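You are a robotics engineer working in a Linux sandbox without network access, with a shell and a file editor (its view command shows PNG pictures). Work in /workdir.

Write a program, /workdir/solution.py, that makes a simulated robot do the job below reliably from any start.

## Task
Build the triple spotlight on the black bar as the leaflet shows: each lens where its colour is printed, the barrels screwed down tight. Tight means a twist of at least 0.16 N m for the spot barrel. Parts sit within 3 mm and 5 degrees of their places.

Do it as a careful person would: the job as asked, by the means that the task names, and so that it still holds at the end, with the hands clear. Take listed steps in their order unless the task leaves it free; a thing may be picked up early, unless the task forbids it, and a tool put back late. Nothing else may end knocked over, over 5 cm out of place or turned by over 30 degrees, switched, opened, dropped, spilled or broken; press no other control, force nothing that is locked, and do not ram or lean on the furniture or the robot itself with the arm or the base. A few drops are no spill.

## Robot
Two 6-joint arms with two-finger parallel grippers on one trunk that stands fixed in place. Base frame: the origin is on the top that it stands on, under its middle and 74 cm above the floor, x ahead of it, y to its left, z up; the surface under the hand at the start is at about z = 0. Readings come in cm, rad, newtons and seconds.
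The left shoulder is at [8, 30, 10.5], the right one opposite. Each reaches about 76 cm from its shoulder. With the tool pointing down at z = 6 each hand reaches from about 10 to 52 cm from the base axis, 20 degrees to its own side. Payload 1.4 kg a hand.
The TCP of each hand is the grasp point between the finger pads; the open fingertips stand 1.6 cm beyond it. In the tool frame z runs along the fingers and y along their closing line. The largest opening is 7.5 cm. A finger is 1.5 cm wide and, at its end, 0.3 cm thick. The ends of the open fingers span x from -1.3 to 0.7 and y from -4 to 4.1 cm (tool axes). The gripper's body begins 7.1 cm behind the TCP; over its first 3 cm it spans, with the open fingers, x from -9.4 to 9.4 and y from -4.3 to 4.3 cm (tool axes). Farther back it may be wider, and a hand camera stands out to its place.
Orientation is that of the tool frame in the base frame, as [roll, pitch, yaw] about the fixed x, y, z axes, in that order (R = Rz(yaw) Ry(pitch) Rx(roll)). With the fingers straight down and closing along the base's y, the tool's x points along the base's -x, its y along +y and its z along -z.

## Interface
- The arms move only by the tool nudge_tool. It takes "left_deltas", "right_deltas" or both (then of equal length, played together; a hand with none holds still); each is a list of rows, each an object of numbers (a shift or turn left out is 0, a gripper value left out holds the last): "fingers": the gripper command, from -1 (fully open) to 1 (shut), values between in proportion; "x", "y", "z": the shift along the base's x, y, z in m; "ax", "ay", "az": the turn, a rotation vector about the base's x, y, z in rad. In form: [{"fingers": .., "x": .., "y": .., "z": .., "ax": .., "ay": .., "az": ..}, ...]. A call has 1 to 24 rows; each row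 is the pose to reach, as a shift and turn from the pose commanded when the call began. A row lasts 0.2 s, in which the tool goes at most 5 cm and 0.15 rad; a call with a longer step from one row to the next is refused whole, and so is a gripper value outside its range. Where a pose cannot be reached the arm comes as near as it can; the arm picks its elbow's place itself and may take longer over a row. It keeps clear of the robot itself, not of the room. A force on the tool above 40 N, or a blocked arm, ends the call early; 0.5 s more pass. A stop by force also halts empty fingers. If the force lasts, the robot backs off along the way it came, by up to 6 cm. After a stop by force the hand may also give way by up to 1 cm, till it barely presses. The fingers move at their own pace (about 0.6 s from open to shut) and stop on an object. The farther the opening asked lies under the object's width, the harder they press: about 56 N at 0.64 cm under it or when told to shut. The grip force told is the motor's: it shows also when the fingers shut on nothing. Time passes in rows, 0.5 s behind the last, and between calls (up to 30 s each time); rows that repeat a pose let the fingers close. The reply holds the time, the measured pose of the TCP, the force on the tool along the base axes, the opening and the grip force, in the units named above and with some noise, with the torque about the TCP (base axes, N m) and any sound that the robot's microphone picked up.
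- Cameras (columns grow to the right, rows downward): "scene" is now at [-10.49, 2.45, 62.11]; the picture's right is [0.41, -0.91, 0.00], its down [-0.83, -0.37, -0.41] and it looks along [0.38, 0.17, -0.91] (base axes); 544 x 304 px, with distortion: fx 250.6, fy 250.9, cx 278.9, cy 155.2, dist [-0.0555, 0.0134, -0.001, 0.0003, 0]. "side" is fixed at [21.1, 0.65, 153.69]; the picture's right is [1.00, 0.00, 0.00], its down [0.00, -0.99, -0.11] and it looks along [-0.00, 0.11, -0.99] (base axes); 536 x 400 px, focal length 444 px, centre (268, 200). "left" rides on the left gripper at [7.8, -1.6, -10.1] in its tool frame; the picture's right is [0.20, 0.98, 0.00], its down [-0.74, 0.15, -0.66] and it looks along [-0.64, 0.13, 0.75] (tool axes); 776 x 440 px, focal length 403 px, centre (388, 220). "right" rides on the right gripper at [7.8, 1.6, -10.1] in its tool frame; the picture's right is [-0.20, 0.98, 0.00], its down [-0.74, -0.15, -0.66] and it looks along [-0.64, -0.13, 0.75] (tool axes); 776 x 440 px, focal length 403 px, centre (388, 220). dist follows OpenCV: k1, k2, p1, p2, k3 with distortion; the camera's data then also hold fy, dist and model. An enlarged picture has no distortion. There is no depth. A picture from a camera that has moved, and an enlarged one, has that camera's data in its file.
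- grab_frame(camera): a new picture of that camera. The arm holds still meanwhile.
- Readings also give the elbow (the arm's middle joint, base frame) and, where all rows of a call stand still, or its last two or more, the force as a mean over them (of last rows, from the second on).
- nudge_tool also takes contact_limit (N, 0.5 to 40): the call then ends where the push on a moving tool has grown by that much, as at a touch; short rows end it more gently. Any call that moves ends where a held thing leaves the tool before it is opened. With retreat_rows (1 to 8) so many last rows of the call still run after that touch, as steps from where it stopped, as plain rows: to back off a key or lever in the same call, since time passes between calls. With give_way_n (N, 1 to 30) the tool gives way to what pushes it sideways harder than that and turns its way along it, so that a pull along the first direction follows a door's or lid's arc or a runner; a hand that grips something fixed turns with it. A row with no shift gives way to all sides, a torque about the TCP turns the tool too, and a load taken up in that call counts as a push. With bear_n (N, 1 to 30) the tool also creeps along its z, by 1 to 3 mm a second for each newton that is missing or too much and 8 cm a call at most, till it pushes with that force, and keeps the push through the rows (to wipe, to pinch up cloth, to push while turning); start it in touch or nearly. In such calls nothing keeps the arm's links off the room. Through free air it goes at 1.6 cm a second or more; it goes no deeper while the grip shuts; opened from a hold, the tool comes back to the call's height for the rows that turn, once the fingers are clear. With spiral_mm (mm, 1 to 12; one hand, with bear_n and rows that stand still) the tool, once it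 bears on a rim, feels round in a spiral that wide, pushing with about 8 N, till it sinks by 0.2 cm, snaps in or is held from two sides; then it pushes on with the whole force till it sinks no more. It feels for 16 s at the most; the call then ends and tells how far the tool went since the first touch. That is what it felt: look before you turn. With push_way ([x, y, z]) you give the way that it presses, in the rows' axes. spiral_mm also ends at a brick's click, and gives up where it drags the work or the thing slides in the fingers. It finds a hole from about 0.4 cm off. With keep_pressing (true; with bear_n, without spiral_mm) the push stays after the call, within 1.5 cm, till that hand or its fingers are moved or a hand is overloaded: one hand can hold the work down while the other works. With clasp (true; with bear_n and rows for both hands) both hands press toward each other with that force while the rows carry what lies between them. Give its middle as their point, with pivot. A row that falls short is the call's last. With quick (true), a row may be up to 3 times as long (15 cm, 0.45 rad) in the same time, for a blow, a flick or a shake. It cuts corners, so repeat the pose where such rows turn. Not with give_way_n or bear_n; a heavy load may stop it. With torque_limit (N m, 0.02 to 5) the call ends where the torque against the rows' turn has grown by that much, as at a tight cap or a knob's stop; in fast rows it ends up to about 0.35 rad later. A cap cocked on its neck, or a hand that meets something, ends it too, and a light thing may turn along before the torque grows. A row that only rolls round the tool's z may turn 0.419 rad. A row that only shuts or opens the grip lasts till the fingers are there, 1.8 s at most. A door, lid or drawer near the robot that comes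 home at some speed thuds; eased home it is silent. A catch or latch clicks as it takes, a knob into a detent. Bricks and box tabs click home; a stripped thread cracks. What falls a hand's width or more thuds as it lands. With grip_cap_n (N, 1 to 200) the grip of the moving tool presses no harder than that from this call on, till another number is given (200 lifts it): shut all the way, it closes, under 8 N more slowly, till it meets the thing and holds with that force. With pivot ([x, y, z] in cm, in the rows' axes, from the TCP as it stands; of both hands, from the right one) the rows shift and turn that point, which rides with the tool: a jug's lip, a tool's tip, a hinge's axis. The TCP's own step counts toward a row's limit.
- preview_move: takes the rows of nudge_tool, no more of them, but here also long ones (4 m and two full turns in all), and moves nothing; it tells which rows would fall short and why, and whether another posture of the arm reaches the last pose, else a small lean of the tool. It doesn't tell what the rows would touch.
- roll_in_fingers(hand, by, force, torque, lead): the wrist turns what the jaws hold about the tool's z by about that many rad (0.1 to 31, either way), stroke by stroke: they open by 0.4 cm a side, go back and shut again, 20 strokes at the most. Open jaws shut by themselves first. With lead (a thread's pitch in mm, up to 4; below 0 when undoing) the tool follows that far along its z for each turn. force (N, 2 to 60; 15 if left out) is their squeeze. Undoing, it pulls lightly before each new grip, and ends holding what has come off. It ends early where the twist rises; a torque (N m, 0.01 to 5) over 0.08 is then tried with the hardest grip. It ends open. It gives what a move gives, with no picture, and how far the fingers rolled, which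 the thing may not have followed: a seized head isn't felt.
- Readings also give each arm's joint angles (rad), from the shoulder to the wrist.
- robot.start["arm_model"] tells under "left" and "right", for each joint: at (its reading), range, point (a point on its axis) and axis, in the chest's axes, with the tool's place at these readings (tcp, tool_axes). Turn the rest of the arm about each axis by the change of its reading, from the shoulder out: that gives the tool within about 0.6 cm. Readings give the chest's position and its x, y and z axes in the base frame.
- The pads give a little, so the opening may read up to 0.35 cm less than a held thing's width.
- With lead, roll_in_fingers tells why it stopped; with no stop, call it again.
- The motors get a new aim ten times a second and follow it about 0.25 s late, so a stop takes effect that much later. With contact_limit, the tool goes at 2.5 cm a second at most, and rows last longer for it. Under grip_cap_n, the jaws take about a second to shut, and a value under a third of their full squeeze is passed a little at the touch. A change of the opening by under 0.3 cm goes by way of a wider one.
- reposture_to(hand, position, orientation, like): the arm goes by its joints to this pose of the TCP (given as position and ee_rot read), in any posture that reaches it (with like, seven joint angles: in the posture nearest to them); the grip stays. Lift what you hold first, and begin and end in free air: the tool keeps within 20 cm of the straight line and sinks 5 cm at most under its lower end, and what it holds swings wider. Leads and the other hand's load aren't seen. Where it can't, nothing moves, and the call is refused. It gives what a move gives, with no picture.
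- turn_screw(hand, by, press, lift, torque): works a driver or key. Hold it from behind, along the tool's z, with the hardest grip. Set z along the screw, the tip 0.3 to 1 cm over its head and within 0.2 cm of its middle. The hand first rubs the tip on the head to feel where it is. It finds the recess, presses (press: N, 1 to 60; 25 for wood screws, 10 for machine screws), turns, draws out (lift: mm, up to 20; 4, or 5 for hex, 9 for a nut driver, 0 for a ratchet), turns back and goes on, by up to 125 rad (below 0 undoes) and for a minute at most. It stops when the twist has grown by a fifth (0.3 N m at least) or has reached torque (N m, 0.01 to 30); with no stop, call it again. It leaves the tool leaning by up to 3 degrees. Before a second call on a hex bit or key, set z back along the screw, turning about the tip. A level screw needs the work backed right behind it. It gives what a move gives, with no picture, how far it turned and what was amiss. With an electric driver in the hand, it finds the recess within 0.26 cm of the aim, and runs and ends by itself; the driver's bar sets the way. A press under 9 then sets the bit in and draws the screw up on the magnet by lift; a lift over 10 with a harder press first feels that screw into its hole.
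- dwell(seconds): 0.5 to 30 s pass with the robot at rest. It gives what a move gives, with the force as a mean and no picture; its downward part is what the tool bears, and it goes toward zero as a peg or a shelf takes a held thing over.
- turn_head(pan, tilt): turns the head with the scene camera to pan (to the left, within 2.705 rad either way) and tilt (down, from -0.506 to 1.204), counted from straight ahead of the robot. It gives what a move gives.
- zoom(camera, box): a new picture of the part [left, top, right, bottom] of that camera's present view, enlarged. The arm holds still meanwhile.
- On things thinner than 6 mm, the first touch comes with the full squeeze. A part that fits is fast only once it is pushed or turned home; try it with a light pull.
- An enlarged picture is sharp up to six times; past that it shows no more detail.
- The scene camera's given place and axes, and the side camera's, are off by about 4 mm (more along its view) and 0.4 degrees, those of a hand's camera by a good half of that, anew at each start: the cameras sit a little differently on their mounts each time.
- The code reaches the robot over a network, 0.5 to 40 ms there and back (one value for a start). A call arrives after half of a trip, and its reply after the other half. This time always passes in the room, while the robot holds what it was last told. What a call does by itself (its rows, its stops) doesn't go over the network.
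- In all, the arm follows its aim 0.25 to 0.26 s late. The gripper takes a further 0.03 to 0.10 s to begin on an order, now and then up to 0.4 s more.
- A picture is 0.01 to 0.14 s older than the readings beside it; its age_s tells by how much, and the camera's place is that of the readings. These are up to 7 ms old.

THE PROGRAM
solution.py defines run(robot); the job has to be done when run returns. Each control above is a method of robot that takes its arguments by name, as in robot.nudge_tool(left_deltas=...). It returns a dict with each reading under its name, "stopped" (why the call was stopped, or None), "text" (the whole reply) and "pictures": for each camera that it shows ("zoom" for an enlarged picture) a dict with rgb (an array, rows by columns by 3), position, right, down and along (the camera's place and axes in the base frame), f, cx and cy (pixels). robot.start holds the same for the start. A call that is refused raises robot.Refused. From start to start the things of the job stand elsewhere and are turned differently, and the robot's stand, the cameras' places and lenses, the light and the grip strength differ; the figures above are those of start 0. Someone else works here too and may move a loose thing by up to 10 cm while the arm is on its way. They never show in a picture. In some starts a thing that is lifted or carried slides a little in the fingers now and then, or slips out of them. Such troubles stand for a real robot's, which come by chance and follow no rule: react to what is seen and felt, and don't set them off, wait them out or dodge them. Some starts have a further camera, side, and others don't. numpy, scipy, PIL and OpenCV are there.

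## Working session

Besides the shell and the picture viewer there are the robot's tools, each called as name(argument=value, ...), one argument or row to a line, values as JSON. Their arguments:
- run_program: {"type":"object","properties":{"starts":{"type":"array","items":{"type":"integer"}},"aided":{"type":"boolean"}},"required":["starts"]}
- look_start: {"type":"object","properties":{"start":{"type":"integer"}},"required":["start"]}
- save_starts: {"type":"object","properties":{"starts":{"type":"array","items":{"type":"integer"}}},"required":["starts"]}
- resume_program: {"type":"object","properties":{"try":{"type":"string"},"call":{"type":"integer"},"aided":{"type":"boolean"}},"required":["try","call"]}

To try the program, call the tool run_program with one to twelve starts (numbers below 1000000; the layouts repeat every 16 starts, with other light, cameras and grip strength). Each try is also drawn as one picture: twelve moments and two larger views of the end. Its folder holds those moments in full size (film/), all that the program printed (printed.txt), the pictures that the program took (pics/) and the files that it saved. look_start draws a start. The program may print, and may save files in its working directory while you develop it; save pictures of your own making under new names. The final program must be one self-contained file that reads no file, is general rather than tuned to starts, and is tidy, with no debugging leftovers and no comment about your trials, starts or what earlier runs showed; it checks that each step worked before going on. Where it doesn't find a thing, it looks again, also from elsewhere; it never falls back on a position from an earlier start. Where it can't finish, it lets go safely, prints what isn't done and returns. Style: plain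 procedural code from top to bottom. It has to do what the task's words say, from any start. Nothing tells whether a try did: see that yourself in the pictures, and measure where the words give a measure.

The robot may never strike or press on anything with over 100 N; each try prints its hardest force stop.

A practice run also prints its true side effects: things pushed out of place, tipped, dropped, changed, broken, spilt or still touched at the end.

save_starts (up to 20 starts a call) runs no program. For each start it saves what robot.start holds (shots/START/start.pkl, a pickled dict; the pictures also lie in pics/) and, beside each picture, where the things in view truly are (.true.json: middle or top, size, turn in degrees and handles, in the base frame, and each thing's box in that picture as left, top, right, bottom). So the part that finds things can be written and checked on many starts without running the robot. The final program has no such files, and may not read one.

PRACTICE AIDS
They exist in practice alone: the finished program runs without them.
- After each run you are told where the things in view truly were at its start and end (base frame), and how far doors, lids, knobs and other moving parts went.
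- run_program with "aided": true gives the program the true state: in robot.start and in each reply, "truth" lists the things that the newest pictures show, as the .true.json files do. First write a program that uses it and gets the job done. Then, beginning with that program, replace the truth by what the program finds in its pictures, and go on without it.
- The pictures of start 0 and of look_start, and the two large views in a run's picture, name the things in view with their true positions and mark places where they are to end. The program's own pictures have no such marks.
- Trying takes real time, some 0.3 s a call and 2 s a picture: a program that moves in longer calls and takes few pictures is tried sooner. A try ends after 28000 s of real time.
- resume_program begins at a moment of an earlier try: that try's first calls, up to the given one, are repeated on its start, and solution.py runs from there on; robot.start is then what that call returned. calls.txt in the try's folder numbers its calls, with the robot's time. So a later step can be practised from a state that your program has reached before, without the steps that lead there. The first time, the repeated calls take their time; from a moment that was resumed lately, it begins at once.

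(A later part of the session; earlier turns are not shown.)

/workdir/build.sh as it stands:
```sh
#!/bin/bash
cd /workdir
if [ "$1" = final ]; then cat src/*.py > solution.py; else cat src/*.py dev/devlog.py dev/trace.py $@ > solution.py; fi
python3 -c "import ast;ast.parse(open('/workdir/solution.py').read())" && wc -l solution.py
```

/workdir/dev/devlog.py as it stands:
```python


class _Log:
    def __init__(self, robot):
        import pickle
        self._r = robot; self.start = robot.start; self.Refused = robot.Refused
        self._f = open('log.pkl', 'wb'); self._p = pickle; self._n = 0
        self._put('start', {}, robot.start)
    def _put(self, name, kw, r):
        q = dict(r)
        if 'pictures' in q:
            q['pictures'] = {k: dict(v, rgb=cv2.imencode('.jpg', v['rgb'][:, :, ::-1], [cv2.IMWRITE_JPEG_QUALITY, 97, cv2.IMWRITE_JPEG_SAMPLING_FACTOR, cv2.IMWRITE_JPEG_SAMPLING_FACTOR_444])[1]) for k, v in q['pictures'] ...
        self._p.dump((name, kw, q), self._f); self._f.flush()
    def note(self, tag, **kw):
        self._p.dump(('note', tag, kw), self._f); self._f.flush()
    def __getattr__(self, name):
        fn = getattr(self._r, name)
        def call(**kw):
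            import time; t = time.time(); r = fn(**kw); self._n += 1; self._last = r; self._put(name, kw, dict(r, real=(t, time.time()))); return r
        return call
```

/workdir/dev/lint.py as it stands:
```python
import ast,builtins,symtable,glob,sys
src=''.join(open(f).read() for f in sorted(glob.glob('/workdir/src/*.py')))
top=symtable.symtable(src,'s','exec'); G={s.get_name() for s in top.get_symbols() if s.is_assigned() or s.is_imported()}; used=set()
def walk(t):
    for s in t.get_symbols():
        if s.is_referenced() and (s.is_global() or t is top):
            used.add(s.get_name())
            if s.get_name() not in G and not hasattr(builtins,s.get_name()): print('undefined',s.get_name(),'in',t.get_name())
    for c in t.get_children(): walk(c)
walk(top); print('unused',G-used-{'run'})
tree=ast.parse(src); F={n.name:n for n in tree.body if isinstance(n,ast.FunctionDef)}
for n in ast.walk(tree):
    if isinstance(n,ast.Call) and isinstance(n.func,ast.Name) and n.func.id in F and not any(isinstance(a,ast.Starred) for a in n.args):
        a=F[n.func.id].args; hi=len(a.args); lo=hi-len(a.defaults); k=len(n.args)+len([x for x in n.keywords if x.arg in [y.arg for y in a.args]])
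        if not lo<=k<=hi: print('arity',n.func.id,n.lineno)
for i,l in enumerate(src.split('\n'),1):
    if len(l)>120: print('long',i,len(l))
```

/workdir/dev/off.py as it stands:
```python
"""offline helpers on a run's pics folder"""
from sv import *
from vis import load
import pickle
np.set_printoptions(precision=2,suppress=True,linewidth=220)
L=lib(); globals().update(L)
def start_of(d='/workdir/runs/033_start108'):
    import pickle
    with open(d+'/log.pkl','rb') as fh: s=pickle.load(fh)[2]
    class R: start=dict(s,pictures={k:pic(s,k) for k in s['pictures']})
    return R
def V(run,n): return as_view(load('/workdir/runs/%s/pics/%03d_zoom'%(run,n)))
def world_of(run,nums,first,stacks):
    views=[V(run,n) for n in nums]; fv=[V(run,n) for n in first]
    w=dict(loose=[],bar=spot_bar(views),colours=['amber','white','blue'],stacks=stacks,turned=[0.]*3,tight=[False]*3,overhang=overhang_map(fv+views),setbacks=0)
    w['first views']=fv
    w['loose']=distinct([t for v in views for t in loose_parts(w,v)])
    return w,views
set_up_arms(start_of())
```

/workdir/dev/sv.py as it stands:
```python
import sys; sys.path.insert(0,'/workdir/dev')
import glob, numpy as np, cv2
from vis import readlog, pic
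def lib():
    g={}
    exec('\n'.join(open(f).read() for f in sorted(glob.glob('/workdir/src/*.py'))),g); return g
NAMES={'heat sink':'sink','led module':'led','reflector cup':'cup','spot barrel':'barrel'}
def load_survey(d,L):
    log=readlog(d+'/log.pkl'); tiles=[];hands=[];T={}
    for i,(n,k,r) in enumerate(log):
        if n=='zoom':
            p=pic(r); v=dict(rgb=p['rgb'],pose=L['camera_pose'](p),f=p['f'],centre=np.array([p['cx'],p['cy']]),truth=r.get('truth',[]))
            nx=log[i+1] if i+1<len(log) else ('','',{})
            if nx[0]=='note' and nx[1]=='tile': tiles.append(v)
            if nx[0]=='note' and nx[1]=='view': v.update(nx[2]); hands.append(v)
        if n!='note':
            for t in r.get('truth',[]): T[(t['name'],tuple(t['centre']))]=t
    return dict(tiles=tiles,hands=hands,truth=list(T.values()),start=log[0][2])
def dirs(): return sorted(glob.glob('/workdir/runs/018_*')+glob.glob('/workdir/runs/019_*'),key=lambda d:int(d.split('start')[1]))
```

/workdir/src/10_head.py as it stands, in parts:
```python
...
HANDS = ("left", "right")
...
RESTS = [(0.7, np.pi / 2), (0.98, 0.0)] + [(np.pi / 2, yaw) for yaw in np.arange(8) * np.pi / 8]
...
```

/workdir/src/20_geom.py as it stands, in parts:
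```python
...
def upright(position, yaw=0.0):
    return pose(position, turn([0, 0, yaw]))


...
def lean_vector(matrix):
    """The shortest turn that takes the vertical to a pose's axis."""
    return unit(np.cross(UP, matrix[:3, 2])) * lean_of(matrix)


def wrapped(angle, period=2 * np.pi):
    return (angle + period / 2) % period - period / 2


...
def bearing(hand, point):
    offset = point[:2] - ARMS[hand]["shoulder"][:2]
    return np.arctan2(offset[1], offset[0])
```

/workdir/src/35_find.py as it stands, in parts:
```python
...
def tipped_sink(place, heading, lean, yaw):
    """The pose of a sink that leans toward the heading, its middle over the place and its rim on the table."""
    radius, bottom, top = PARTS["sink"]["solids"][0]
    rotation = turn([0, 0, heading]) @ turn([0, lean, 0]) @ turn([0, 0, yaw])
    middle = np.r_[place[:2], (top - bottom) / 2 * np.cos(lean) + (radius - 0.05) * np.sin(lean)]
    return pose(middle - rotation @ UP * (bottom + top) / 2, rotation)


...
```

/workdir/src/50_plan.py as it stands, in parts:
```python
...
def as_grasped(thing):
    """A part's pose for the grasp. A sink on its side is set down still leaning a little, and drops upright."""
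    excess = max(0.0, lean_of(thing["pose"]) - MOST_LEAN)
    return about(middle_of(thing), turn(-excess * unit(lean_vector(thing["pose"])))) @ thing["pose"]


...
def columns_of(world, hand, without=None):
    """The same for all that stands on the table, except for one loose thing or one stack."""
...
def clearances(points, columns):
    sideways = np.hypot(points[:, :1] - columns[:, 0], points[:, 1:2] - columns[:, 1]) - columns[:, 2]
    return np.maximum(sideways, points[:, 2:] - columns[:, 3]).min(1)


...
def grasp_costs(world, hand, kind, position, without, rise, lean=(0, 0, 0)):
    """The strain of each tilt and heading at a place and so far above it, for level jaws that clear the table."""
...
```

```bash
cd /workdir/dev; cat > f10.py <<'E'
from off import *
import sys
rng=np.random.default_rng(0)
w=dict(loose=[],bar=upright((32,-5,0),1.57),colours=['amber','white','blue'],stacks=[[],[],[]],turned=[0.]*3,tight=[False]*3,overhang=np.full((1,1),-10,np.float32),setbacks=1)
for rest in (RESTS[0],RESTS[1],RESTS[4]):
    ok=[];bad=[]
    for k in range(40):
        while True:
            p=np.array([rng.uniform(14,48),rng.uniform(-15,50),0])
            if clearances(p[None],columns_of(w,None))[0]>5: break
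        h=rng.uniform(-np.pi,np.pi)
        t=dict(kind='sink',colour=None,pose=tipped_sink(p,h,*rest),relays=0); w['loose']=[t]
        g=as_grasped(t)
        c=np.min([grasp_costs(w,hand,'sink',g[:3,3],t,2.5,lean_vector(g)).min() for hand in HANDS]); w['loose']=[]
        ok.append(c)
        if c==np.inf: bad.append((*p[:2].round().tolist(),round(np.degrees(wrapped(h-bearing('left',p))))))
    ok=np.array(ok); print(rest,'feasible',np.mean(ok<np.inf),'cheap',np.mean(ok<4),bad)
E
python3 f10.py
```

```text
(0.7, 1.5707963267948966) feasible 0.975 cheap 0.975 [(16.0, 40.0, 161)]
(0.98, 0.0) feasible 0.875 cheap 0.85 [(44.0, 38.0, 49), (47.0, 45.0, 69), (40.0, 49.0, 4), (44.0, 26.0, 5), (48.0, 36.0, -13)]
(1.5707963267948966, np.float64(0.7853981633974483)) feasible 0.725 cheap 0.625 [(38.0, 32.0, 50), (42.0, 23.0, 3), (26.0, 19.0, 3), (15.0, -2.0, -126), (21.0, 46.0, 167), (34.0, 47.0, 46), (35.0, 30.0, 31), (39.0, 19.0, 5), (47.0, 29.0, 13), (43.0, 17.0, 11), (38.0, 40.0, 47)]
```

```bash
cd /workdir; sed -i 's/if _P\[.tries.\] < 5/if _P["tries"] < 4/' dev/p38.py; ./build.sh dev/p38.py; python3 dev/lint.py; awk 'length>120{print FILENAME": "FNR}' src/*.py; cp -r src dev/src_039
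```

```text
2157 solution.py
unused set()
arity best_of 1707
```

run_program(
  starts=[320,321,322,323,324,326,327,328],
  aided=true,
)

```text
start 320: the program ran to its end; ended at 217 s after 119 calls; force stops 0; side effects: none; picture: runs/039_start320/film.png
truly, at the start (base frame, cm): ceiling bar middle [19.3, 4.7, 1.7], turned -72.0 degrees; heat sink middle [21.3, 26.6, 1.8], turned 123.0 degrees; led module middle [38.0, 10.1, 0.6], turned 9.0 degrees; reflector cup middle [16.0, 60.3, 1.2], turned 44.0 degrees; amber lens middle [33.3, 2.7, 0.6], turned 124.0 degrees; heat sink middle [15.4, 44.1, 1.8], turned 149.0 degrees; led module middle [38.4, 33.1, 0.6], turned 156.0 degrees; reflector cup middle [32.0, 58.9, 1.2], turned 44.0 degrees; white lens middle [33.1, -32.8, 0.6], turned 10.0 degrees; heat sink middle [32.2, 48.1, 1.8], turned -61.0 degrees; led module middle [46.6, 54.0, 0.6], turned 130.0 degrees; reflector cup middle [40.0, 23.6, 1.2], turned 110.0 degrees; blue lens middle [39.0, -18.4, 0.6], turned -171.0 degrees; spot barrel middle [4.8, -12.8, 3.5], turned -66.0 degrees; spot barrel middle [16.8, -20.5, 3.5], turned -125.0 degrees; spot barrel middle [43.1, -2.9, 3.5], turned -85.0 degrees
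truly, at the end (base frame, cm): ceiling bar middle [19.3, 4.7, 1.7], turned -72.0 degrees; heat sink middle [21.3, 26.6, 1.8], turned 123.0 degrees; led module middle [38.0, 10.1, 0.6], turned 9.0 degrees; reflector cup middle [16.0, 60.3, 1.2], turned 44.0 degrees; amber lens middle [33.3, 2.7, 0.6], turned 124.0 degrees; heat sink middle [15.4, 44.1, 1.8], turned 149.0 degrees; led module middle [38.4, 33.1, 0.6], turned 156.0 degrees; reflector cup middle [32.0, 58.9, 1.2], turned 44.0 degrees; white lens middle [33.1, -32.8, 0.6], turned 10.0 degrees; heat sink middle [19.3, 4.7, 4.2], turned -71.0 degrees; led module middle [46.6, 54.0, 0.6], turned 130.0 degrees; reflector cup middle [40.0, 23.6, 1.2], turned 110.0 degrees; blue lens middle [39.0, -18.4, 0.6], turned -171.0 degrees; spot barrel middle [4.8, -12.8, 3.5], turned -66.0 degrees; spot barrel middle [16.8, -20.5, 3.5], turned -125.0 degrees; spot barrel middle [43.1, -2.9, 3.5], turned -85.0 degrees
progress 0 missing {}
laid down sink lean 1.10 at [26.3 36.5  4.4]
Looking again, as probe.
progress 1 missing {}
probe done

start 321: the program ran to its end; ended at 609 s after 228 calls; force stops 0; side effects: none; picture: runs/039_start321/film.png
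truly, at the start (base frame, cm): ceiling bar middle [26.9, -1.8, 1.7], turned -92.0 degrees; heat sink middle [39.0, 4.7, 1.8], turned -116.0 degrees; led module middle [45.0, 37.8, 0.6], turned -84.0 degrees; reflector cup middle [37.6, -11.0, 1.2], turned 57.0 degrees; amber lens middle [35.5, -49.4, 0.6], turned 76.0 degrees; heat sink middle [50.0, 16.0, 1.8], turned 132.0 degrees; led module middle [17.6, 18.9, 0.6], turned 16.0 degrees; reflector cup middle [35.8, 42.3, 1.2], turned -127.0 degrees; white lens middle [15.2, -38.7, 0.6], turned 10.0 degrees; heat sink middle [23.4, 33.8, 1.8], turned -26.0 degrees; led module middle [16.8, -3.7, 0.6], turned 50.0 degrees; reflector cup middle [34.1, 25.6, 1.2], turned 116.0 degrees; blue lens middle [35.2, -24.4, 0.6], turned 4.0 degrees; spot barrel middle [48.6, -55.5, 3.5], turned -153.0 degrees; spot barrel middle [5.7, -51.2, 3.5], turned -179.0 degrees; spot barrel middle [37.1, -38.3, 3.5], turned 122.0 degrees
truly, at the end (base frame, cm): ceiling bar middle [26.9, -1.8, 1.7], turned -92.0 degrees; heat sink middle [27.2, 8.2, 4.2], turned -92.0 degrees; led module middle [45.0, 37.8, 0.6], turned -84.0 degrees; reflector cup middle [37.6, -11.0, 1.2], turned 57.0 degrees; amber lens middle [35.5, -49.4, 0.6], turned 76.0 degrees; heat sink middle [36.9, 12.8, 1.7], turned -81.0 degrees; led module middle [17.6, 18.9, 0.6], turned 16.0 degrees; reflector cup middle [35.8, 42.3, 1.2], turned -127.0 degrees; white lens middle [15.2, -38.7, 0.6], turned 10.0 degrees; heat sink middle [23.4, 33.8, 1.8], turned -26.0 degrees; led module middle [16.8, -3.7, 0.6], turned 50.0 degrees; reflector cup middle [34.1, 25.6, 1.2], turned 116.0 degrees; blue lens middle [35.2, -24.4, 0.6], turned 4.0 degrees; spot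 barrel middle [48.6, -55.5, 3.5], turned -153.0 degrees; spot barrel middle [5.7, -51.2, 3.5], turned -179.0 degrees; spot barrel middle [37.1, -38.3, 3.5], turned 122.0 degrees
progress 0 missing {}
laid down sink lean 1.10 at [37.8 15.7  4.3]
Looking again, as probe.
Looking again, as a sink is no longer where it was.
progress 1 missing {('lens', 'white'): 1}
probe done

start 322: the program ran to its end; ended at 296 s after 152 calls; force stops 0; side effects: none; picture: runs/039_start322/film.png
truly, at the start (base frame, cm): ceiling bar middle [38.9, 0.9, 1.7], turned 67.0 degrees; heat sink middle [25.1, 34.8, 1.8], turned 173.0 degrees; led module middle [46.4, 41.6, 0.6], turned 156.0 degrees; reflector cup middle [34.5, 47.2, 1.2], turned 93.0 degrees; amber lens middle [29.7, -25.5, 0.6], turned 163.0 degrees; heat sink middle [17.9, 34.4, 1.8], turned 153.0 degrees; led module middle [35.0, 39.6, 0.6], turned -14.0 degrees; reflector cup middle [34.7, 25.2, 1.2], turned -96.0 degrees; white lens middle [21.5, -24.6, 0.6], turned 24.0 degrees; heat sink middle [26.1, 43.4, 1.8], turned -49.0 degrees; led module middle [17.1, 16.7, 0.6], turned -167.0 degrees; reflector cup middle [43.5, 22.8, 1.2], turned 164.0 degrees; blue lens middle [45.2, -23.4, 0.6], turned 59.0 degrees; spot barrel middle [41.3, -31.1, 3.5], turned 173.0 degrees; spot barrel middle [14.9, -12.3, 3.5], turned 96.0 degrees; spot barrel middle [47.1, -47.6, 3.5], turned -21.0 degrees
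truly, at the end (base frame, cm): ceiling bar middle [38.9, 0.9, 1.7], turned 67.0 degrees; heat sink middle [25.1, 34.8, 1.8], turned 173.0 degrees; led module middle [46.4, 41.6, 0.6], turned 156.0 degrees; reflector cup middle [34.5, 47.2, 1.2], turned 93.0 degrees; amber lens middle [29.7, -25.5, 0.6], turned 163.0 degrees; heat sink middle [17.9, 34.4, 1.8], turned 153.0 degrees; led module middle [35.0, 39.6, 0.6], turned -14.0 degrees; reflector cup middle [34.7, 25.2, 1.2], turned -96.0 degrees; white lens middle [21.5, -24.6, 0.6], turned 24.0 degrees; heat sink middle [35.0, -8.3, 4.2], turned -113.0 degrees; led module middle [17.1, 16.7, 0.6], turned -167.0 degrees; reflector cup middle [43.5, 22.8, 1.2], turned 164.0 degrees; blue lens middle [45.2, -23.4, 0.6], turned 59.0 degrees; spot barrel middle [41.3, -31.1, 3.5], turned 173.0 degrees; spot barrel middle [14.9, -12.3, 3.5], turned 96.0 degrees; spot barrel middle [47.1, -47.6, 3.5], turned -21.0 degrees
progress 0 missing {}
laid down sink lean 0.90 at [22.1 46.1  4.5]
Looking again, as probe.
progress 1 missing {}
probe done

start 323: the program ran to its end; ended at 368 s after 163 calls; force stops 0; side effects: none; picture: runs/039_start323/film.png
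truly, at the start (base frame, cm): ceiling bar middle [31.8, -17.9, 1.7], turned -89.0 degrees; heat sink middle [6.5, -13.0, 1.8], turned -29.0 degrees; led module middle [24.5, 8.3, 0.6], turned 17.0 degrees; reflector cup middle [41.0, 29.8, 1.2], turned 169.0 degrees; amber lens middle [48.1, -49.0, 0.6], turned 98.0 degrees; heat sink middle [40.8, 7.0, 1.8], turned 167.0 degrees; led module middle [42.7, -11.9, 0.6], turned 92.0 degrees; reflector cup middle [51.6, 13.9, 1.2], turned -32.0 degrees; white lens middle [26.2, -40.3, 0.6], turned 80.0 degrees; heat sink middle [15.3, -4.2, 1.8], turned -92.0 degrees; led module middle [36.1, 13.8, 0.6], turned -61.0 degrees; reflector cup middle [29.5, 25.7, 1.2], turned -28.0 degrees; blue lens middle [41.1, -32.6, 0.6], turned 67.0 degrees; spot barrel middle [14.7, -16.7, 3.5], turned 77.0 degrees; spot barrel middle [13.1, -51.0, 3.5], turned -15.0 degrees; spot barrel middle [42.0, -22.2, 3.5], turned 15.0 degrees
truly, at the end (base frame, cm): ceiling bar middle [31.8, -17.9, 1.7], turned -89.0 degrees; heat sink middle [6.5, -13.0, 1.8], turned -29.0 degrees; led module middle [24.5, 8.3, 0.6], turned 17.0 degrees; reflector cup middle [41.0, 29.8, 1.2], turned 169.0 degrees; amber lens middle [48.1, -49.0, 0.6], turned 98.0 degrees; heat sink middle [40.8, 7.0, 1.8], turned 167.0 degrees; led module middle [42.7, -11.9, 0.6], turned 92.0 degrees; reflector cup middle [51.6, 13.9, 1.2], turned -32.0 degrees; white lens middle [26.2, -40.3, 0.6], turned 80.0 degrees; heat sink middle [32.0, -28.0, 4.2], turned -89.0 degrees; led module middle [36.1, 13.8, 0.6], turned -61.0 degrees; reflector cup middle [29.5, 25.7, 1.2], turned -28.0 degrees; blue lens middle [41.1, -32.6, 0.6], turned 67.0 degrees; spot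 barrel middle [14.7, -16.7, 3.5], turned 77.0 degrees; spot barrel middle [13.1, -51.0, 3.5], turned -15.0 degrees; spot barrel middle [42.0, -22.2, 3.5], turned 15.0 degrees
progress 0 missing {}
laid down sink lean 1.10 at [22.3 18.4  4.5]
Looking again, as probe.
progress 1 missing {}
probe done

start 324: the program ran to its end; ended at 298 s after 160 calls; force stops 0; side effects: none; picture: runs/039_start324/film.png
truly, at the start (base frame, cm): ceiling bar middle [33.8, -17.4, 1.7], turned -93.0 degrees; heat sink middle [43.1, 11.0, 1.8], turned 95.0 degrees; led module middle [22.8, -2.5, 0.6], turned 17.0 degrees; reflector cup middle [20.1, -13.8, 1.2], turned -3.0 degrees; amber lens middle [34.7, -45.6, 0.6], turned -158.0 degrees; heat sink middle [49.8, 16.7, 1.8], turned -77.0 degrees; led module middle [5.4, 15.0, 0.6], turned 12.0 degrees; reflector cup middle [33.6, 22.3, 1.2], turned -114.0 degrees; white lens middle [52.2, -46.3, 0.6], turned 67.0 degrees; heat sink middle [35.8, 13.4, 1.8], turned 14.0 degrees; led module middle [41.1, 2.7, 0.6], turned -54.0 degrees; reflector cup middle [14.3, 13.7, 1.2], turned -157.0 degrees; blue lens middle [12.5, -16.5, 0.6], turned 86.0 degrees; spot barrel middle [45.7, -13.5, 3.5], turned 94.0 degrees; spot barrel middle [29.9, -58.6, 3.5], turned -1.0 degrees; spot barrel middle [44.5, -33.5, 3.5], turned -17.0 degrees
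truly, at the end (base frame, cm): ceiling bar middle [33.8, -17.4, 1.7], turned -93.0 degrees; heat sink middle [43.1, 11.0, 1.8], turned 95.0 degrees; led module middle [22.8, -2.5, 0.6], turned 17.0 degrees; reflector cup middle [20.1, -13.8, 1.2], turned -3.0 degrees; amber lens middle [34.7, -45.6, 0.6], turned -158.0 degrees; heat sink middle [49.8, 16.7, 1.8], turned -77.0 degrees; led module middle [5.4, 15.0, 0.6], turned 12.0 degrees; reflector cup middle [33.6, 22.3, 1.2], turned -114.0 degrees; white lens middle [52.2, -46.3, 0.6], turned 67.0 degrees; heat sink middle [33.2, -27.3, 4.2], turned -93.0 degrees; led module middle [41.1, 2.7, 0.6], turned -54.0 degrees; reflector cup middle [14.3, 13.7, 1.2], turned -157.0 degrees; blue lens middle [12.5, -16.5, 0.6], turned 86.0 degrees; spot barrel middle [45.7, -13.5, 3.5], turned 94.0 degrees; spot barrel middle [29.9, -58.6, 3.5], turned -1.0 degrees; spot barrel middle [44.5, -33.5, 3.5], turned -17.0 degrees
progress 0 missing {}
laid down sink lean 1.10 at [24.5 10.1  4.6]
Looking again, as probe.
progress 1 missing {}
probe done

start 326: the program ran to its end; ended at 190 s after 119 calls; force stops 0; side effects: none; picture: runs/039_start326/film.png
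truly, at the start (base frame, cm): ceiling bar middle [31.5, -6.5, 1.7], turned -90.0 degrees; heat sink middle [47.9, 29.6, 1.8], turned -146.0 degrees; led module middle [19.2, -13.1, 0.6], turned 128.0 degrees; reflector cup middle [25.3, 44.0, 1.2], turned 74.0 degrees; amber lens middle [16.9, -22.1, 0.6], turned 2.0 degrees; heat sink middle [19.6, -3.9, 1.8], turned 161.0 degrees; led module middle [42.4, 1.0, 0.6], turned 0.0 degrees; reflector cup middle [27.8, 17.8, 1.2], turned -165.0 degrees; white lens middle [39.5, -40.6, 0.6], turned -40.0 degrees; heat sink middle [28.1, 25.4, 1.8], turned 160.0 degrees; led module middle [14.3, 15.2, 0.6], turned 17.0 degrees; reflector cup middle [16.6, 27.6, 1.2], turned -133.0 degrees; blue lens middle [30.1, -40.1, 0.6], turned -145.0 degrees; spot barrel middle [41.7, -9.9, 3.5], turned -107.0 degrees; spot barrel middle [32.3, -30.0, 3.5], turned -27.0 degrees; spot barrel middle [40.7, -27.4, 3.5], turned 1.0 degrees
truly, at the end (base frame, cm): ceiling bar middle [31.5, -6.5, 1.7], turned -90.0 degrees; heat sink middle [47.9, 29.6, 1.8], turned -146.0 degrees; led module middle [19.2, -13.1, 0.6], turned 128.0 degrees; reflector cup middle [25.3, 44.0, 1.2], turned 74.0 degrees; amber lens middle [16.9, -22.1, 0.6], turned 2.0 degrees; heat sink middle [31.5, 3.5, 4.2], turned 90.0 degrees; led module middle [42.4, 1.0, 0.6], turned 0.0 degrees; reflector cup middle [27.8, 17.8, 1.2], turned -165.0 degrees; white lens middle [39.5, -40.6, 0.6], turned -40.0 degrees; heat sink middle [28.1, 25.4, 1.8], turned 160.0 degrees; led module middle [14.3, 15.2, 0.6], turned 17.0 degrees; reflector cup middle [16.6, 27.6, 1.2], turned -133.0 degrees; blue lens middle [30.1, -40.1, 0.6], turned -145.0 degrees; spot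 barrel middle [41.7, -9.9, 3.5], turned -107.0 degrees; spot barrel middle [32.3, -30.0, 3.5], turned -27.0 degrees; spot barrel middle [40.7, -27.4, 3.5], turned 1.0 degrees
progress 0 missing {}
laid down sink lean 0.90 at [40.2 37.7  4.5]
Looking again, as probe.
progress 1 missing {}
probe done

start 327: the program ran to its end; ended at 880 s after 278 calls; force stops 0; side effects: none; picture: runs/039_start327/film.png
truly, at the start (base frame, cm): ceiling bar middle [36.9, -1.4, 1.7], turned -105.0 degrees; heat sink middle [21.6, 52.1, 1.8], turned -162.0 degrees; led module middle [19.0, 17.1, 0.6], turned 42.0 degrees; reflector cup middle [41.9, 27.8, 1.2], turned 135.0 degrees; amber lens middle [20.1, -22.9, 0.6], turned 85.0 degrees; heat sink middle [21.6, 42.9, 1.8], turned -163.0 degrees; led module middle [40.5, 50.6, 0.6], turned 140.0 degrees; reflector cup middle [37.8, 41.6, 1.2], turned -93.0 degrees; white lens middle [36.7, -39.1, 0.6], turned 98.0 degrees; heat sink middle [26.6, 34.1, 1.8], turned 137.0 degrees; led module middle [46.6, 38.9, 0.6], turned -139.0 degrees; reflector cup middle [23.7, 24.2, 1.2], turned 1.0 degrees; blue lens middle [46.8, -32.1, 0.6], turned 79.0 degrees; spot barrel middle [21.5, 6.5, 3.5], turned -12.0 degrees; spot barrel middle [33.2, -30.1, 3.5], turned -131.0 degrees; spot barrel middle [21.8, -44.4, 3.5], turned 0.0 degrees
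truly, at the end (base frame, cm): ceiling bar middle [36.9, -1.4, 1.7], turned -105.0 degrees; heat sink middle [8.5, 46.2, 2.2], turned -113.0 degrees; led module middle [19.0, 17.1, 0.6], turned 42.0 degrees; reflector cup middle [41.9, 27.8, 1.2], turned 135.0 degrees; amber lens middle [20.1, -22.9, 0.6], turned 85.0 degrees; heat sink middle [21.6, 42.9, 1.8], turned -163.0 degrees; led module middle [40.5, 50.6, 0.6], turned 140.0 degrees; reflector cup middle [37.8, 41.6, 1.2], turned -93.0 degrees; white lens middle [36.7, -39.1, 0.6], turned 98.0 degrees; heat sink middle [39.5, 8.3, 4.2], turned 75.0 degrees; led module middle [46.6, 38.9, 0.6], turned -139.0 degrees; reflector cup middle [23.7, 24.2, 1.2], turned 1.0 degrees; blue lens middle [46.8, -32.1, 0.6], turned 79.0 degrees; spot barrel middle [21.5, 6.5, 3.5], turned -12.0 degrees; spot barrel middle [28.7, -38.9, 3.5], turned -129.0 degrees; spot barrel middle [21.8, -44.4, 3.5], turned 0.0 degrees
progress 0 missing {}
laid down sink lean 0.90 at [ 6.3 50.1  4.5]
Looking again, as probe.
Looking again, as a sink is no longer where it was.
Looking again, as a sink is no longer where it was.
progress 1 missing {('sink', None): 1}
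probe done

start 328: the program ran to its end; ended at 396 s after 160 calls; force stops 0; side effects: none; picture: runs/039_start328/film.png
truly, at the start (base frame, cm): ceiling bar middle [31.6, -12.9, 1.7], turned 96.0 degrees; heat sink middle [20.4, 19.7, 1.8], turned 165.0 degrees; led module middle [46.5, -0.4, 0.6], turned 159.0 degrees; reflector cup middle [23.6, 32.6, 1.2], turned -100.0 degrees; amber lens middle [33.6, -35.1, 0.6], turned 118.0 degrees; heat sink middle [30.0, 24.6, 1.8], turned 111.0 degrees; led module middle [47.7, 40.8, 0.6], turned 96.0 degrees; reflector cup middle [16.0, 2.1, 1.2], turned 137.0 degrees; white lens middle [29.3, -48.1, 0.6], turned 26.0 degrees; heat sink middle [38.3, 26.5, 1.8], turned -77.0 degrees; led module middle [45.1, 20.9, 0.6], turned -89.0 degrees; reflector cup middle [30.5, 14.5, 1.2], turned -79.0 degrees; blue lens middle [16.4, -17.0, 0.6], turned 33.0 degrees; spot barrel middle [43.1, -29.0, 3.5], turned -170.0 degrees; spot barrel middle [44.8, -19.1, 3.5], turned 109.0 degrees; spot barrel middle [55.1, -38.7, 3.5], turned -53.0 degrees
truly, at the end (base frame, cm): ceiling bar middle [31.6, -12.9, 1.7], turned 96.0 degrees; heat sink middle [20.4, 19.7, 1.8], turned 165.0 degrees; led module middle [46.5, -0.4, 0.6], turned 159.0 degrees; reflector cup middle [23.6, 32.6, 1.2], turned -100.0 degrees; amber lens middle [33.6, -35.1, 0.6], turned 118.0 degrees; heat sink middle [16.3, -46.8, 1.9], turned 0.0 degrees; led module middle [47.7, 40.8, 0.6], turned 96.0 degrees; reflector cup middle [16.0, 2.1, 1.2], turned 137.0 degrees; white lens middle [29.3, -48.1, 0.6], turned 26.0 degrees; heat sink middle [38.3, 26.5, 1.8], turned -77.0 degrees; led module middle [45.1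, 20.9, 0.6], turned -89.0 degrees; reflector cup middle [30.5, 14.5, 1.2], turned -79.0 degrees; blue lens middle [16.4, -17.0, 0.6], turned 33.0 degrees; spot barrel middle [43.1, -29.0, 3.5], turned -170.0 degrees; spot barrel middle [44.8, -19.1, 3.5], turned 109.0 degrees; spot barrel middle [55.1, -38.7, 3.5], turned -53.0 degrees
progress 0 missing {}
Looking again, as a sink slipped out of the right hand.
progress 0 missing {('lens', 'white'): 1}
probe done
```

```bash
cd /workdir; for s in 320 321 322 323 324 326 327 328; do echo == $s; awk '/odd_places \(?\[\[|find_tipped|approach|!!|mount|set_down|end t/' runs/039_start$s/trace.txt | tail -n +4 | cut -c1-150 | head -24; done
```

```text
== 320
  42  approach True
  83   odd_places [[23.5, 34.1, 2.2]]
  86   find_tipped [23.5 34.1  2.2] 0.87 [23.76 34.96  1.68] lean 0.71 toward 1.25 yaw 2.88
  86  approach left ('sink', None) at [23.4 33.9] seat 1 spot None cost 2.6 tilt 0.1 head 1.44->0.39  t=87 real=249
  89   find_tipped [23.8 35.   1.7] 0.88 [23.58 35.53  0.98] lean 0.69 toward 1.26 yaw 2.90
  89  approach True
  96  mount 
 119  end t=217 real=480
== 321
  49  approach True
  91   odd_places [[36.1, 12.7, 2.2]]
  94   find_tipped [36.1 12.7  2.2] 0.65 [36.25 12.71  2.07] lean 1.57 toward -2.89 yaw -0.91
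  94  approach left ('sink', None) at [38.  13.2] seat 2 spot [ 8. 10.  0.] cost 3.9 tilt -0.65 head 0.26->6.28  t=122 real=294
  98   find_tipped [36.2 12.7  2.1] 0.54 [35.24 11.16  1.68] lean 0.98 toward -2.74 yaw -2.65
  98  approach False
  98  approach left ('sink', None) at [36.6 11.8] seat 2 spot None cost 3.0 tilt -0.35 head 0.26->4.45  t=176 real=439
 101   find_tipped [35.2 11.2  2.1] 0.44 [36.74 11.76  1.  ] lean 1.67 toward -2.68 yaw -1.06
 101   !! approach a sink is no longer where it was [cup 0.88]
 130   odd_places [[15.0, -35.0, 2.2], [36.2, 12.6, 2.2]]
 136   find_tipped [ 15.  -35.    2.2] 0.66 [ 15.34 -37.94   2.05] lean 1.60 toward 0.75 yaw 1.93
 136   find_tipped [36.2 12.6  2.2] 0.66 [36.26 12.69  2.11] lean 1.53 toward -2.87 yaw -1.66
 192  approach left ('sink', None) at [38.4  4.9] seat 2 spot None cost 0.2 tilt 0 head 5.11->5.50  t=530 real=993
 197  approach True
 204  mount 
 228  end t=609 real=1105
== 322
  43  approach True
  86   odd_places [[6.2, 44.3, 2.2], [21.4, 45.7, 2.2]]
  88   find_tipped [ 6.2 44.3  2.2] 0.07 [ 7.76 42.38  1.96] lean 0.70 toward -2.37 yaw -0.79
  88   find_tipped [21.4 45.7  2.2] 0.80 [22.56 45.84  2.08] lean 0.96 toward 0.23 yaw 0.25
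  88  approach left ('sink', None) at [21.1 45.5] seat 0 spot [24.  0.  0.] cost 4.8 tilt 0.6 head 0.13->5.24  t=111 real=347
  92   find_tipped [22.6 45.8  2.1] 0.73 [22.42 45.21  1.55] lean 0.97 toward 0.26 yaw 0.26
  92  approach True
 100  set_down 
 112  approach right ('sink', None) at [24.7 -1.1] seat 0 spot None cost 0.1 tilt 0 head 0.92->6.15  t=212 real=548
 118  approach True
 125  mount 
 152  end t=296 real=674
== 323
  43  approach True
  84   odd_places [[24.8, 18.5, 2.2]]
  87   find_tipped [24.8 18.5  2.2] 0.91 [24.53 18.36  2.04] lean 1.56 toward 0.74 yaw 1.17
  87  approach left ('sink', None) at [23.2 17.1] seat 0 spot [20.  0.  0.] cost 6.0 tilt 0.72 head 0.92->5.11  t=94 real=257
  90   find_tipped [24.5 18.4  2. ] 0.67 [23.88 17.8   1.2 ] lean 1.59 toward 0.74 yaw -2.86
  90  approach False
  90  approach left ('sink', None) at [22.7 16.7] seat 0 spot [20. -2.  0.] cost 5.8 tilt 0.72 head 0.79->5.11  t=144 real=412
  93   find_tipped [24.  17.9  2.1] 0.68 [23.96 17.84  1.52] lean 1.60 toward 0.74 yaw 1.19
  93  approach False
  93  approach left ('sink', None) at [22.8 16.8] seat 0 spot [20. -2.  0.] cost 5.9 tilt 0.72 head 0.79->5.11  t=176 real=554
  96   find_tipped [24.2 18.   2.1] 0.71 [24.19 18.09  2.31] lean 1.52 toward 0.73 yaw 1.21
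  96  approach True
 103  set_down 
 115  approach right ('sink', None) at [20.2 -2.6] seat 0 spot None cost 0.1 tilt 0 head 0.92->6.41  t=273 real=694
 121  approach True
 137  mount 
 163  end t=368 real=822
== 324
  43  approach True
  96   find_tipped [ 20.1 -14.3   1.2] 0.62 [ 19.54 -14.06   1.69] lean 0.68 toward 2.84 yaw -1.88
  96   find_tipped [33.7 21.7  1.2] 0.72 [32.88 21.54  2.1 ] lean 0.64 toward -2.63 yaw -1.09
  96   find_tipped [14.3 13.3  1.2] 0.55 [14.07 12.92  1.94] lean 0.64 toward 1.89 yaw -2.87
  96   find_tipped [26.5  8.9  1.2] 0.77 [26.28  8.82  2.03] lean 1.59 toward 0.31 yaw 1.88
  96  approach left ('sink', None) at [24.6  8.3] seat 0 spot [14. -6.  0.] cost 5.8 tilt 0.72 head 0.13->4.97  t=90 real=446
  99   find_tipped [26.3  8.8  2. ] 0.74 [25.83  9.19  1.35] lean 1.56 toward 0.31 yaw 1.83
  99  approach True
 106  set_down 
 118  approach right ('sink', None) at [13.8 -7. ] seat 0 spot None cost 0.1 tilt 0 head 1.83->6.15  t=209 real=644
 124  approach True
 138  mount 
 160  end t=298 real=773
== 326
  43  approach True
  86  approach left ('sink', None) at [39.3 39.8] seat 2 spot None cost 0.2 tilt 0 head 1.44->6.02  t=98 real=168
  89  approach True
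  96  mount 
 119  end t=190 real=273
== 327
  48  approach True
  91   odd_places [[8.4, 47.7, 2.2]]
  94   find_tipped [ 8.4 47.7  2.2] 0.62 [ 7.89 46.95  2.06] lean 1.52 toward 0.24 yaw 0.69
  96   odd_places [[6.2, 48.0, 2.2]]
  97   find_tipped [ 6.2 48.   2.2] 0.79 [ 7.6  48.07  1.57] lean 1.27 toward 0.10 yaw 0.54
  97  approach left ('sink', None) at [ 5.9 47.9] seat 0 spot [16. -4.  0.] cost 5.9 tilt 0.72 head 0.00->4.97  t=160 real=421
 101   find_tipped [ 7.6 48.1  1.6] 0.44 [ 8.65 46.97  2.09] lean 1.02 toward 0.16 yaw 0.28
 101   !! approach a sink is no longer where it was []
 129   odd_places [[8.3, 47.8, 2.2]]
 132   find_tipped [ 8.3 47.8  2.2] 0.79 [ 8.33 47.    2.15] lean 1.28 toward 0.15 yaw 0.58
 132  approach left ('sink', None) at [ 6.6 46.7] seat 0 spot [16. -4.  0.] cost 7.2 tilt 0.72 head 0.00->4.97  t=237 real=648
 135   find_tipped [ 8.3 47.   2.1] 0.36 [ 9.3  46.49  1.96] lean 0.74 toward -2.85 yaw -1.28
 135   !! approach a sink is no longer where it was []
 163   odd_places [[8.4, 47.7, 2.2]]
 178   find_tipped [ 8.4 47.7  2.2] 0.59 [ 7.91 46.9   2.09] lean 1.50 toward 0.25 yaw 0.70
 178   find_tipped [39.4 50.7  1.2] 0.50 [40.03 50.87  1.99] lean 1.54 toward -2.63 yaw -1.06
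 178   find_tipped [42.2 28.9  1.2] 0.60 [41.61 28.4   2.12] lean 0.76 toward -2.89 yaw -1.35
 178   find_tipped [37.8 42.7  1.2] 0.61 [37.37 42.43  2.  ] lean 0.81 toward -2.39 yaw -2.38
 178   find_tipped [23.7 25.1  1.2] 0.59 [23.52 25.1   1.89] lean 0.74 toward -2.67 yaw -1.06
 180   odd_places [[6.5, 47.8, 2.2]]
 181   find_tipped [ 6.5 47.8  2.2] 0.64 [ 7.64 47.97  1.26] lean 1.28 toward 0.10 yaw 0.78
 193   odd_places [[42.7, 35.9, 2.2]]
 194   find_tipped [42.7 35.9  2.2] 0.29 [43.1  36.53  2.04] lean 1.58 toward -2.60 yaw -1.76
 197   odd_places [[42.0, -31.5, 2.2]]
== 328
  56  approach True
 160  end t=396 real=622
```

```bash
cd /workdir; cat build.sh; ls src; wc -l src/*; cat src/60_map.py
```

```text
#!/bin/bash
cd /workdir
if [ "$1" = final ]; then cat src/*.py > solution.py; else cat src/*.py dev/devlog.py dev/trace.py $@ > solution.py; fi
python3 -c "import ast;ast.parse(open('/workdir/solution.py').read())" && wc -l solution.py
10_head.py
20_geom.py
30_track.py
35_find.py
40_move.py
50_plan.py
60_map.py
70_handle.py
80_run.py
  111 src/10_head.py
  143 src/20_geom.py
  302 src/30_track.py
  176 src/35_find.py
  251 src/40_move.py
  295 src/50_plan.py
  207 src/60_map.py
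  410 src/70_handle.py
  114 src/80_run.py
 2009 total
# ---------------------------------------------------------------- mapping the table

def alone(kind):
    return [(kind, np.eye(4))]


def assembly(world):
    """The bar and all that is fitted to it, as a rigid group."""
    return alone("bar") + [(kind, pose((SEATS[seat], 0, PARTS[kind]["seat"])))
                           for seat, stack in enumerate(world["stacks"]) for kind in stack]


def loads(hands):
    """The kinds and poses of the parts that these hands hold."""
    return [(ARMS[hand]["held"]["kind"], tool_now(hand) @ ARMS[hand]["held"]["pose"])
            for hand in hands if ARMS[hand]["held"]]


def sweep(robot, pans, dips):
    """Enlarged pictures from the head, side by side and one below the other."""
    lens, views = robot.start["pictures"]["scene"], []
    for pan in pans:
        robot.turn_head(pan=pan, tilt=1.01)
        for dip in dips:
            middle = np.array([lens["cx"], lens["cy"] + lens["f"] * np.tan(dip)])
            views.append(enlarged(robot, "scene", middle, 0.22 * lens["f"]))
    return views


def head_view(robot, point, radius):
    """A picture from the head that shows so many cm around the point."""
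    robot.turn_head(pan=float(np.arctan2(point[1], point[0] + 10)), tilt=1.01)
    whole = as_view(robot.grab_frame(camera="scene")["pictures"]["scene"])
    return enlarged(robot, "scene", project(whole, point), radius * pixels_per_cm(whole, point))


def read_colours(world, view, bar):
    warmth = printed_warmth(view, bar)
    if world["colours"] is None and warmth.max() > 0.4 and warmth.min() < -0.25 and abs(np.median(warmth)) < 0.2:
        world["colours"] = [("blue", "white", "amber")[rank] for rank in np.argsort(np.argsort(warmth))]


def find_bar(robot, world, guesses):
    """Brings the bar's pose up to date from the head; gives the picture and the pose that the bar has in it."""
    group = assembly(world)
    for bar in guesses:
        if world["bar"] is not None:
            bar = bar @ upright((0, 0, 0), np.pi * np.round(wrapped(yaw_of(world["bar"]) - yaw_of(bar)) / np.pi))
        view = head_view(robot, carry(bar, (0, 0, 3)), 14)
        bar, merit = locate(view, group, bar, carry(bar, (0, 0, 3)), (1.0, 0.01, 0.04))
        if merit > CONFIRMED:
            world["bar"] = upright(bar[:3, 3] * [1, 1, 0], yaw_of(bar))
            return view, bar
    raise Setback("the bar was not found")


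def loose_parts(world, view):
    """The parts in a picture that stand on the bare table, and are neither on the bar nor in a hand."""
    placed = [(kind, world["bar"] @ local) for kind, local in assembly(world)] + loads(HANDS)
    solids = [solid for kind, member in placed for solid in solids_of(kind, member)]
    things = []
    for thing in spot_parts(view):
        top = carry(thing["pose"], [(0, 0, PARTS[thing["kind"]]["face"][1])])
        if overhang(world, top)[0] < 1.5 and not hidden(top, view["pose"][:3, 3], solids, 0.0)[0]:
            things.append(dict(thing, pose=search_yaw(view, thing["kind"], thing["pose"]), relays=0))
    return things


def parts_near(world, view, place, radius):
    """The loose parts round a place that a hand's picture shows beyond doubt."""
    things = [thing for thing in loose_parts(world, view) if np.linalg.norm(thing["pose"][:2, 3] - place[:2]) < radius]
    return [thing for thing in things if fit_part(view, thing["kind"], thing["pose"], ABOVE, np.pi / 2)[1] > CERTAIN]


def label(thing):
    return thing["kind"], thing["colour"]


def label_at(world, seat, kind):
    return kind, world["colours"][seat] if kind == "lens" else None


def shortfall(world):
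    """For each sort of part, how many more are still to be fitted than are known to be on the table or in a hand."""
    counts = Counter(label_at(world, seat, kind)
                     for seat, stack in enumerate(world["stacks"]) for kind in ORDER[len(stack):])
    counts.subtract(map(label, world["loose"] + [arm["held"] for arm in ARMS.values() if arm["held"]]))
    return counts


def missing(world):
    return +shortfall(world)


def add_unknown(world, things):
    """Adds those things to the map that are not in it yet."""
    for thing in things:
        if all(distance(thing, known) > (5.5 if label(known) == label(thing) else 3.5) for known in world["loose"]):
            world["loose"].append(thing)


def strike_off_strays(world, view, bar):
    """Corrects the record of a seat whose uppermost part has come off."""
    for seat, stack in enumerate(world["stacks"]):
        if stack and not shows_on_seat(view, bar, seat, stack[-1], 0.25):
            left_over = shortfall(world)[label_at(world, seat, stack[-1])] < 0
            if left_over or len(stack) > 1 and shows_on_seat(view, bar, seat, stack[-2], 0.0):
                stack.pop()
                world["turned"][seat], world["tight"][seat] = 0.0, False


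def find_on_seats(world, view, bar):
    """A missing part may have been dropped onto its seat. A barrel stays there; others are to be fitted anew."""
    for seat, stack in enumerate(world["stacks"]):
        for kind, colour in [label_at(world, seat, kind) for kind in ORDER[len(stack):][:1]]:
            if (kind, colour) in missing(world) and shows_on_seat(view, bar, seat, kind, 0.75):
                placed = upright(seat_position(world, kind, seat), yaw_of(bar))
                if kind == "barrel":
                    stack.append(kind)
                else:
                    world["loose"].append(dict(kind=kind, colour=colour, pose=placed, relays=0))


def vantage(robot, world, hand, tool):
    """A pose beside the given one from which the camera sees most of the bar past the fingers and their load."""
    held, view = ARMS[hand]["held"], as_view(robot.start["pictures"][hand])
    points, columns, options = hand_points(7.5), columns_of(world, hand), []
    for back, side in itertools.product((0, 2.5, 5), (0, -5, 5)):
        option = pose(tool[:3, :3] @ (back, side, 0) * [1, 1, 0]) @ tool
        view.update(pose=option @ ARMS[hand]["mount"], tool=option, width=ARMS[hand]["width"])
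        load = [(held["kind"], option @ held["pose"])] if held else []
        edges = visible_edges(view, assembly(world), world["bar"], load)
        seen = in_frame(view, project(view, edges[:, :3]), 50).sum()
        options.append((min(strain(world, hand, [option], points, columns), 9) - 2 * np.log(seen + 1), option))
    return min(options, key=lambda option: option[0])[1]


def look_for_colours(robot, world):
    for hand, turned in itertools.product(HANDS, (-np.pi / 2, np.pi / 2)):
        tool = pose(carry(world["bar"], (0, 0, 18)), pointing(yaw_of(world["bar"]) + turned))
        if world["colours"] is None and joint_room(joints_for(hand, raised(tool, -8))) > 0.1:
            make_way(robot, world, hand)
            travel(robot, world, hand, vantage(robot, world, hand, tool))
            view = hand_view(robot, hand)
            if sight_bar(world, hand, view, 1, FAR, assembly(world)):
                read_colours(world, view, world["bar"])
    if world["colours"] is None:
        raise Setback("the colours on the bar could not be read")


def odd_places(world, views, step=0.5):
    """Where the pictures show something grey on the table, as large as a part, that the map does not account for."""
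    grid, eye = level_grid(MAP_LOW, MAP_HIGH, step, 0.0), views[len(views) // 2]["pose"][:3, 3]
    columns = columns_of(world, None)
    odd = share_of_views(views, lambda shade: shade[..., 0] < -0.2, 0.0, step) > 0.4
    odd[odd] = ~hidden(grid[odd], eye, [(pose((x, y, 0)), r, 0.0, top) for x, y, r, top in columns if top < 12], 0.6)
    patches, count = ndimage.label(ndimage.binary_opening(ndimage.binary_closing(odd)))
    patches = [grid[patches == patch] for patch in range(1, count + 1)]
    places = [(patch + (eye - patch) * 2.2 / eye[2]).mean(0) for patch in patches if 4 < len(patch) * step ** 2 < 80]
    return [place for place in places
            if place[0] > 0 and overhang(world, place[None])[0] < 0 < clearances(place[None], columns)[0]]


def sink_is_lost(world):
    return world["setbacks"] > 0 and ("sink", None) in missing(world)


def add_tipped(world, sightings):
    """Puts a tipped sink on the map if one of these pictures, each with a place in it, shows one."""
    placed, merit, _ = best_of((None, 0.0, None), *[find_tipped(view, place) for view, place in sightings])
    if merit > CERTAIN:
        sink = dict(kind="sink", colour=None, pose=placed, relays=0)
        world["loose"] = [thing for thing in world["loose"] if distance(thing, sink) > 3.5] + [sink]


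def look_out(robot, world, hand, lookout):
    make_way(robot, world, hand)
    travel(robot, world, hand, around_shoulder(hand, *lookout))
    view, here = hand_view(robot, hand), tool_now(hand)[:3, 3]
    add_unknown(world, parts_near(world, view, here, 35))
    if sink_is_lost(world):
        places = [place for place in odd_places(world, [view]) if np.linalg.norm(place[:2] - here[:2]) < 20]
        add_tipped(world, [(hand_view(robot, hand, place, 6.5), place) for place in places])


def survey(robot, world):
    """Maps the table from the head. A part that does not show is taken from the last map, or sought by hand."""
    views = sweep(robot, np.linspace(-1.2, 1.2, 5) + 0.2 * np.sin(2.0 * world["setbacks"]), (-0.29, 0.0, 0.29))
    world["overhang"] = overhang_map(world["first views"] + views)
    bar_view, bar = find_bar(robot, world, [bar for bar in (spot_bar(views), world["bar"]) if bar is not None])
    earlier = world["loose"] or distinct([thing for view in world["first views"] for thing in loose_parts(world, view)])
    world["loose"] = distinct([thing for view in views for thing in loose_parts(world, view)])
    read_colours(world, bar_view, bar)
    look_for_colours(robot, world)
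    strike_off_strays(world, bar_view, bar)
    for thing in earlier:
        if label(thing) in missing(world):
            add_unknown(world, [thing])
    find_on_seats(world, bar_view, bar)
    if sink_is_lost(world):
        surplus = [middle_of(thing) for thing in world["loose"] if shortfall(world)[label(thing)] < 0]
        add_tipped(world, [(head_view(robot, place, 6.5), place) for place in odd_places(world, views) + surplus])
    for lookout, hand in itertools.product(LOOKOUTS, HANDS):
        if missing(world) and not ARMS[hand]["held"]:
            look_out(robot, world, hand, lookout)
```

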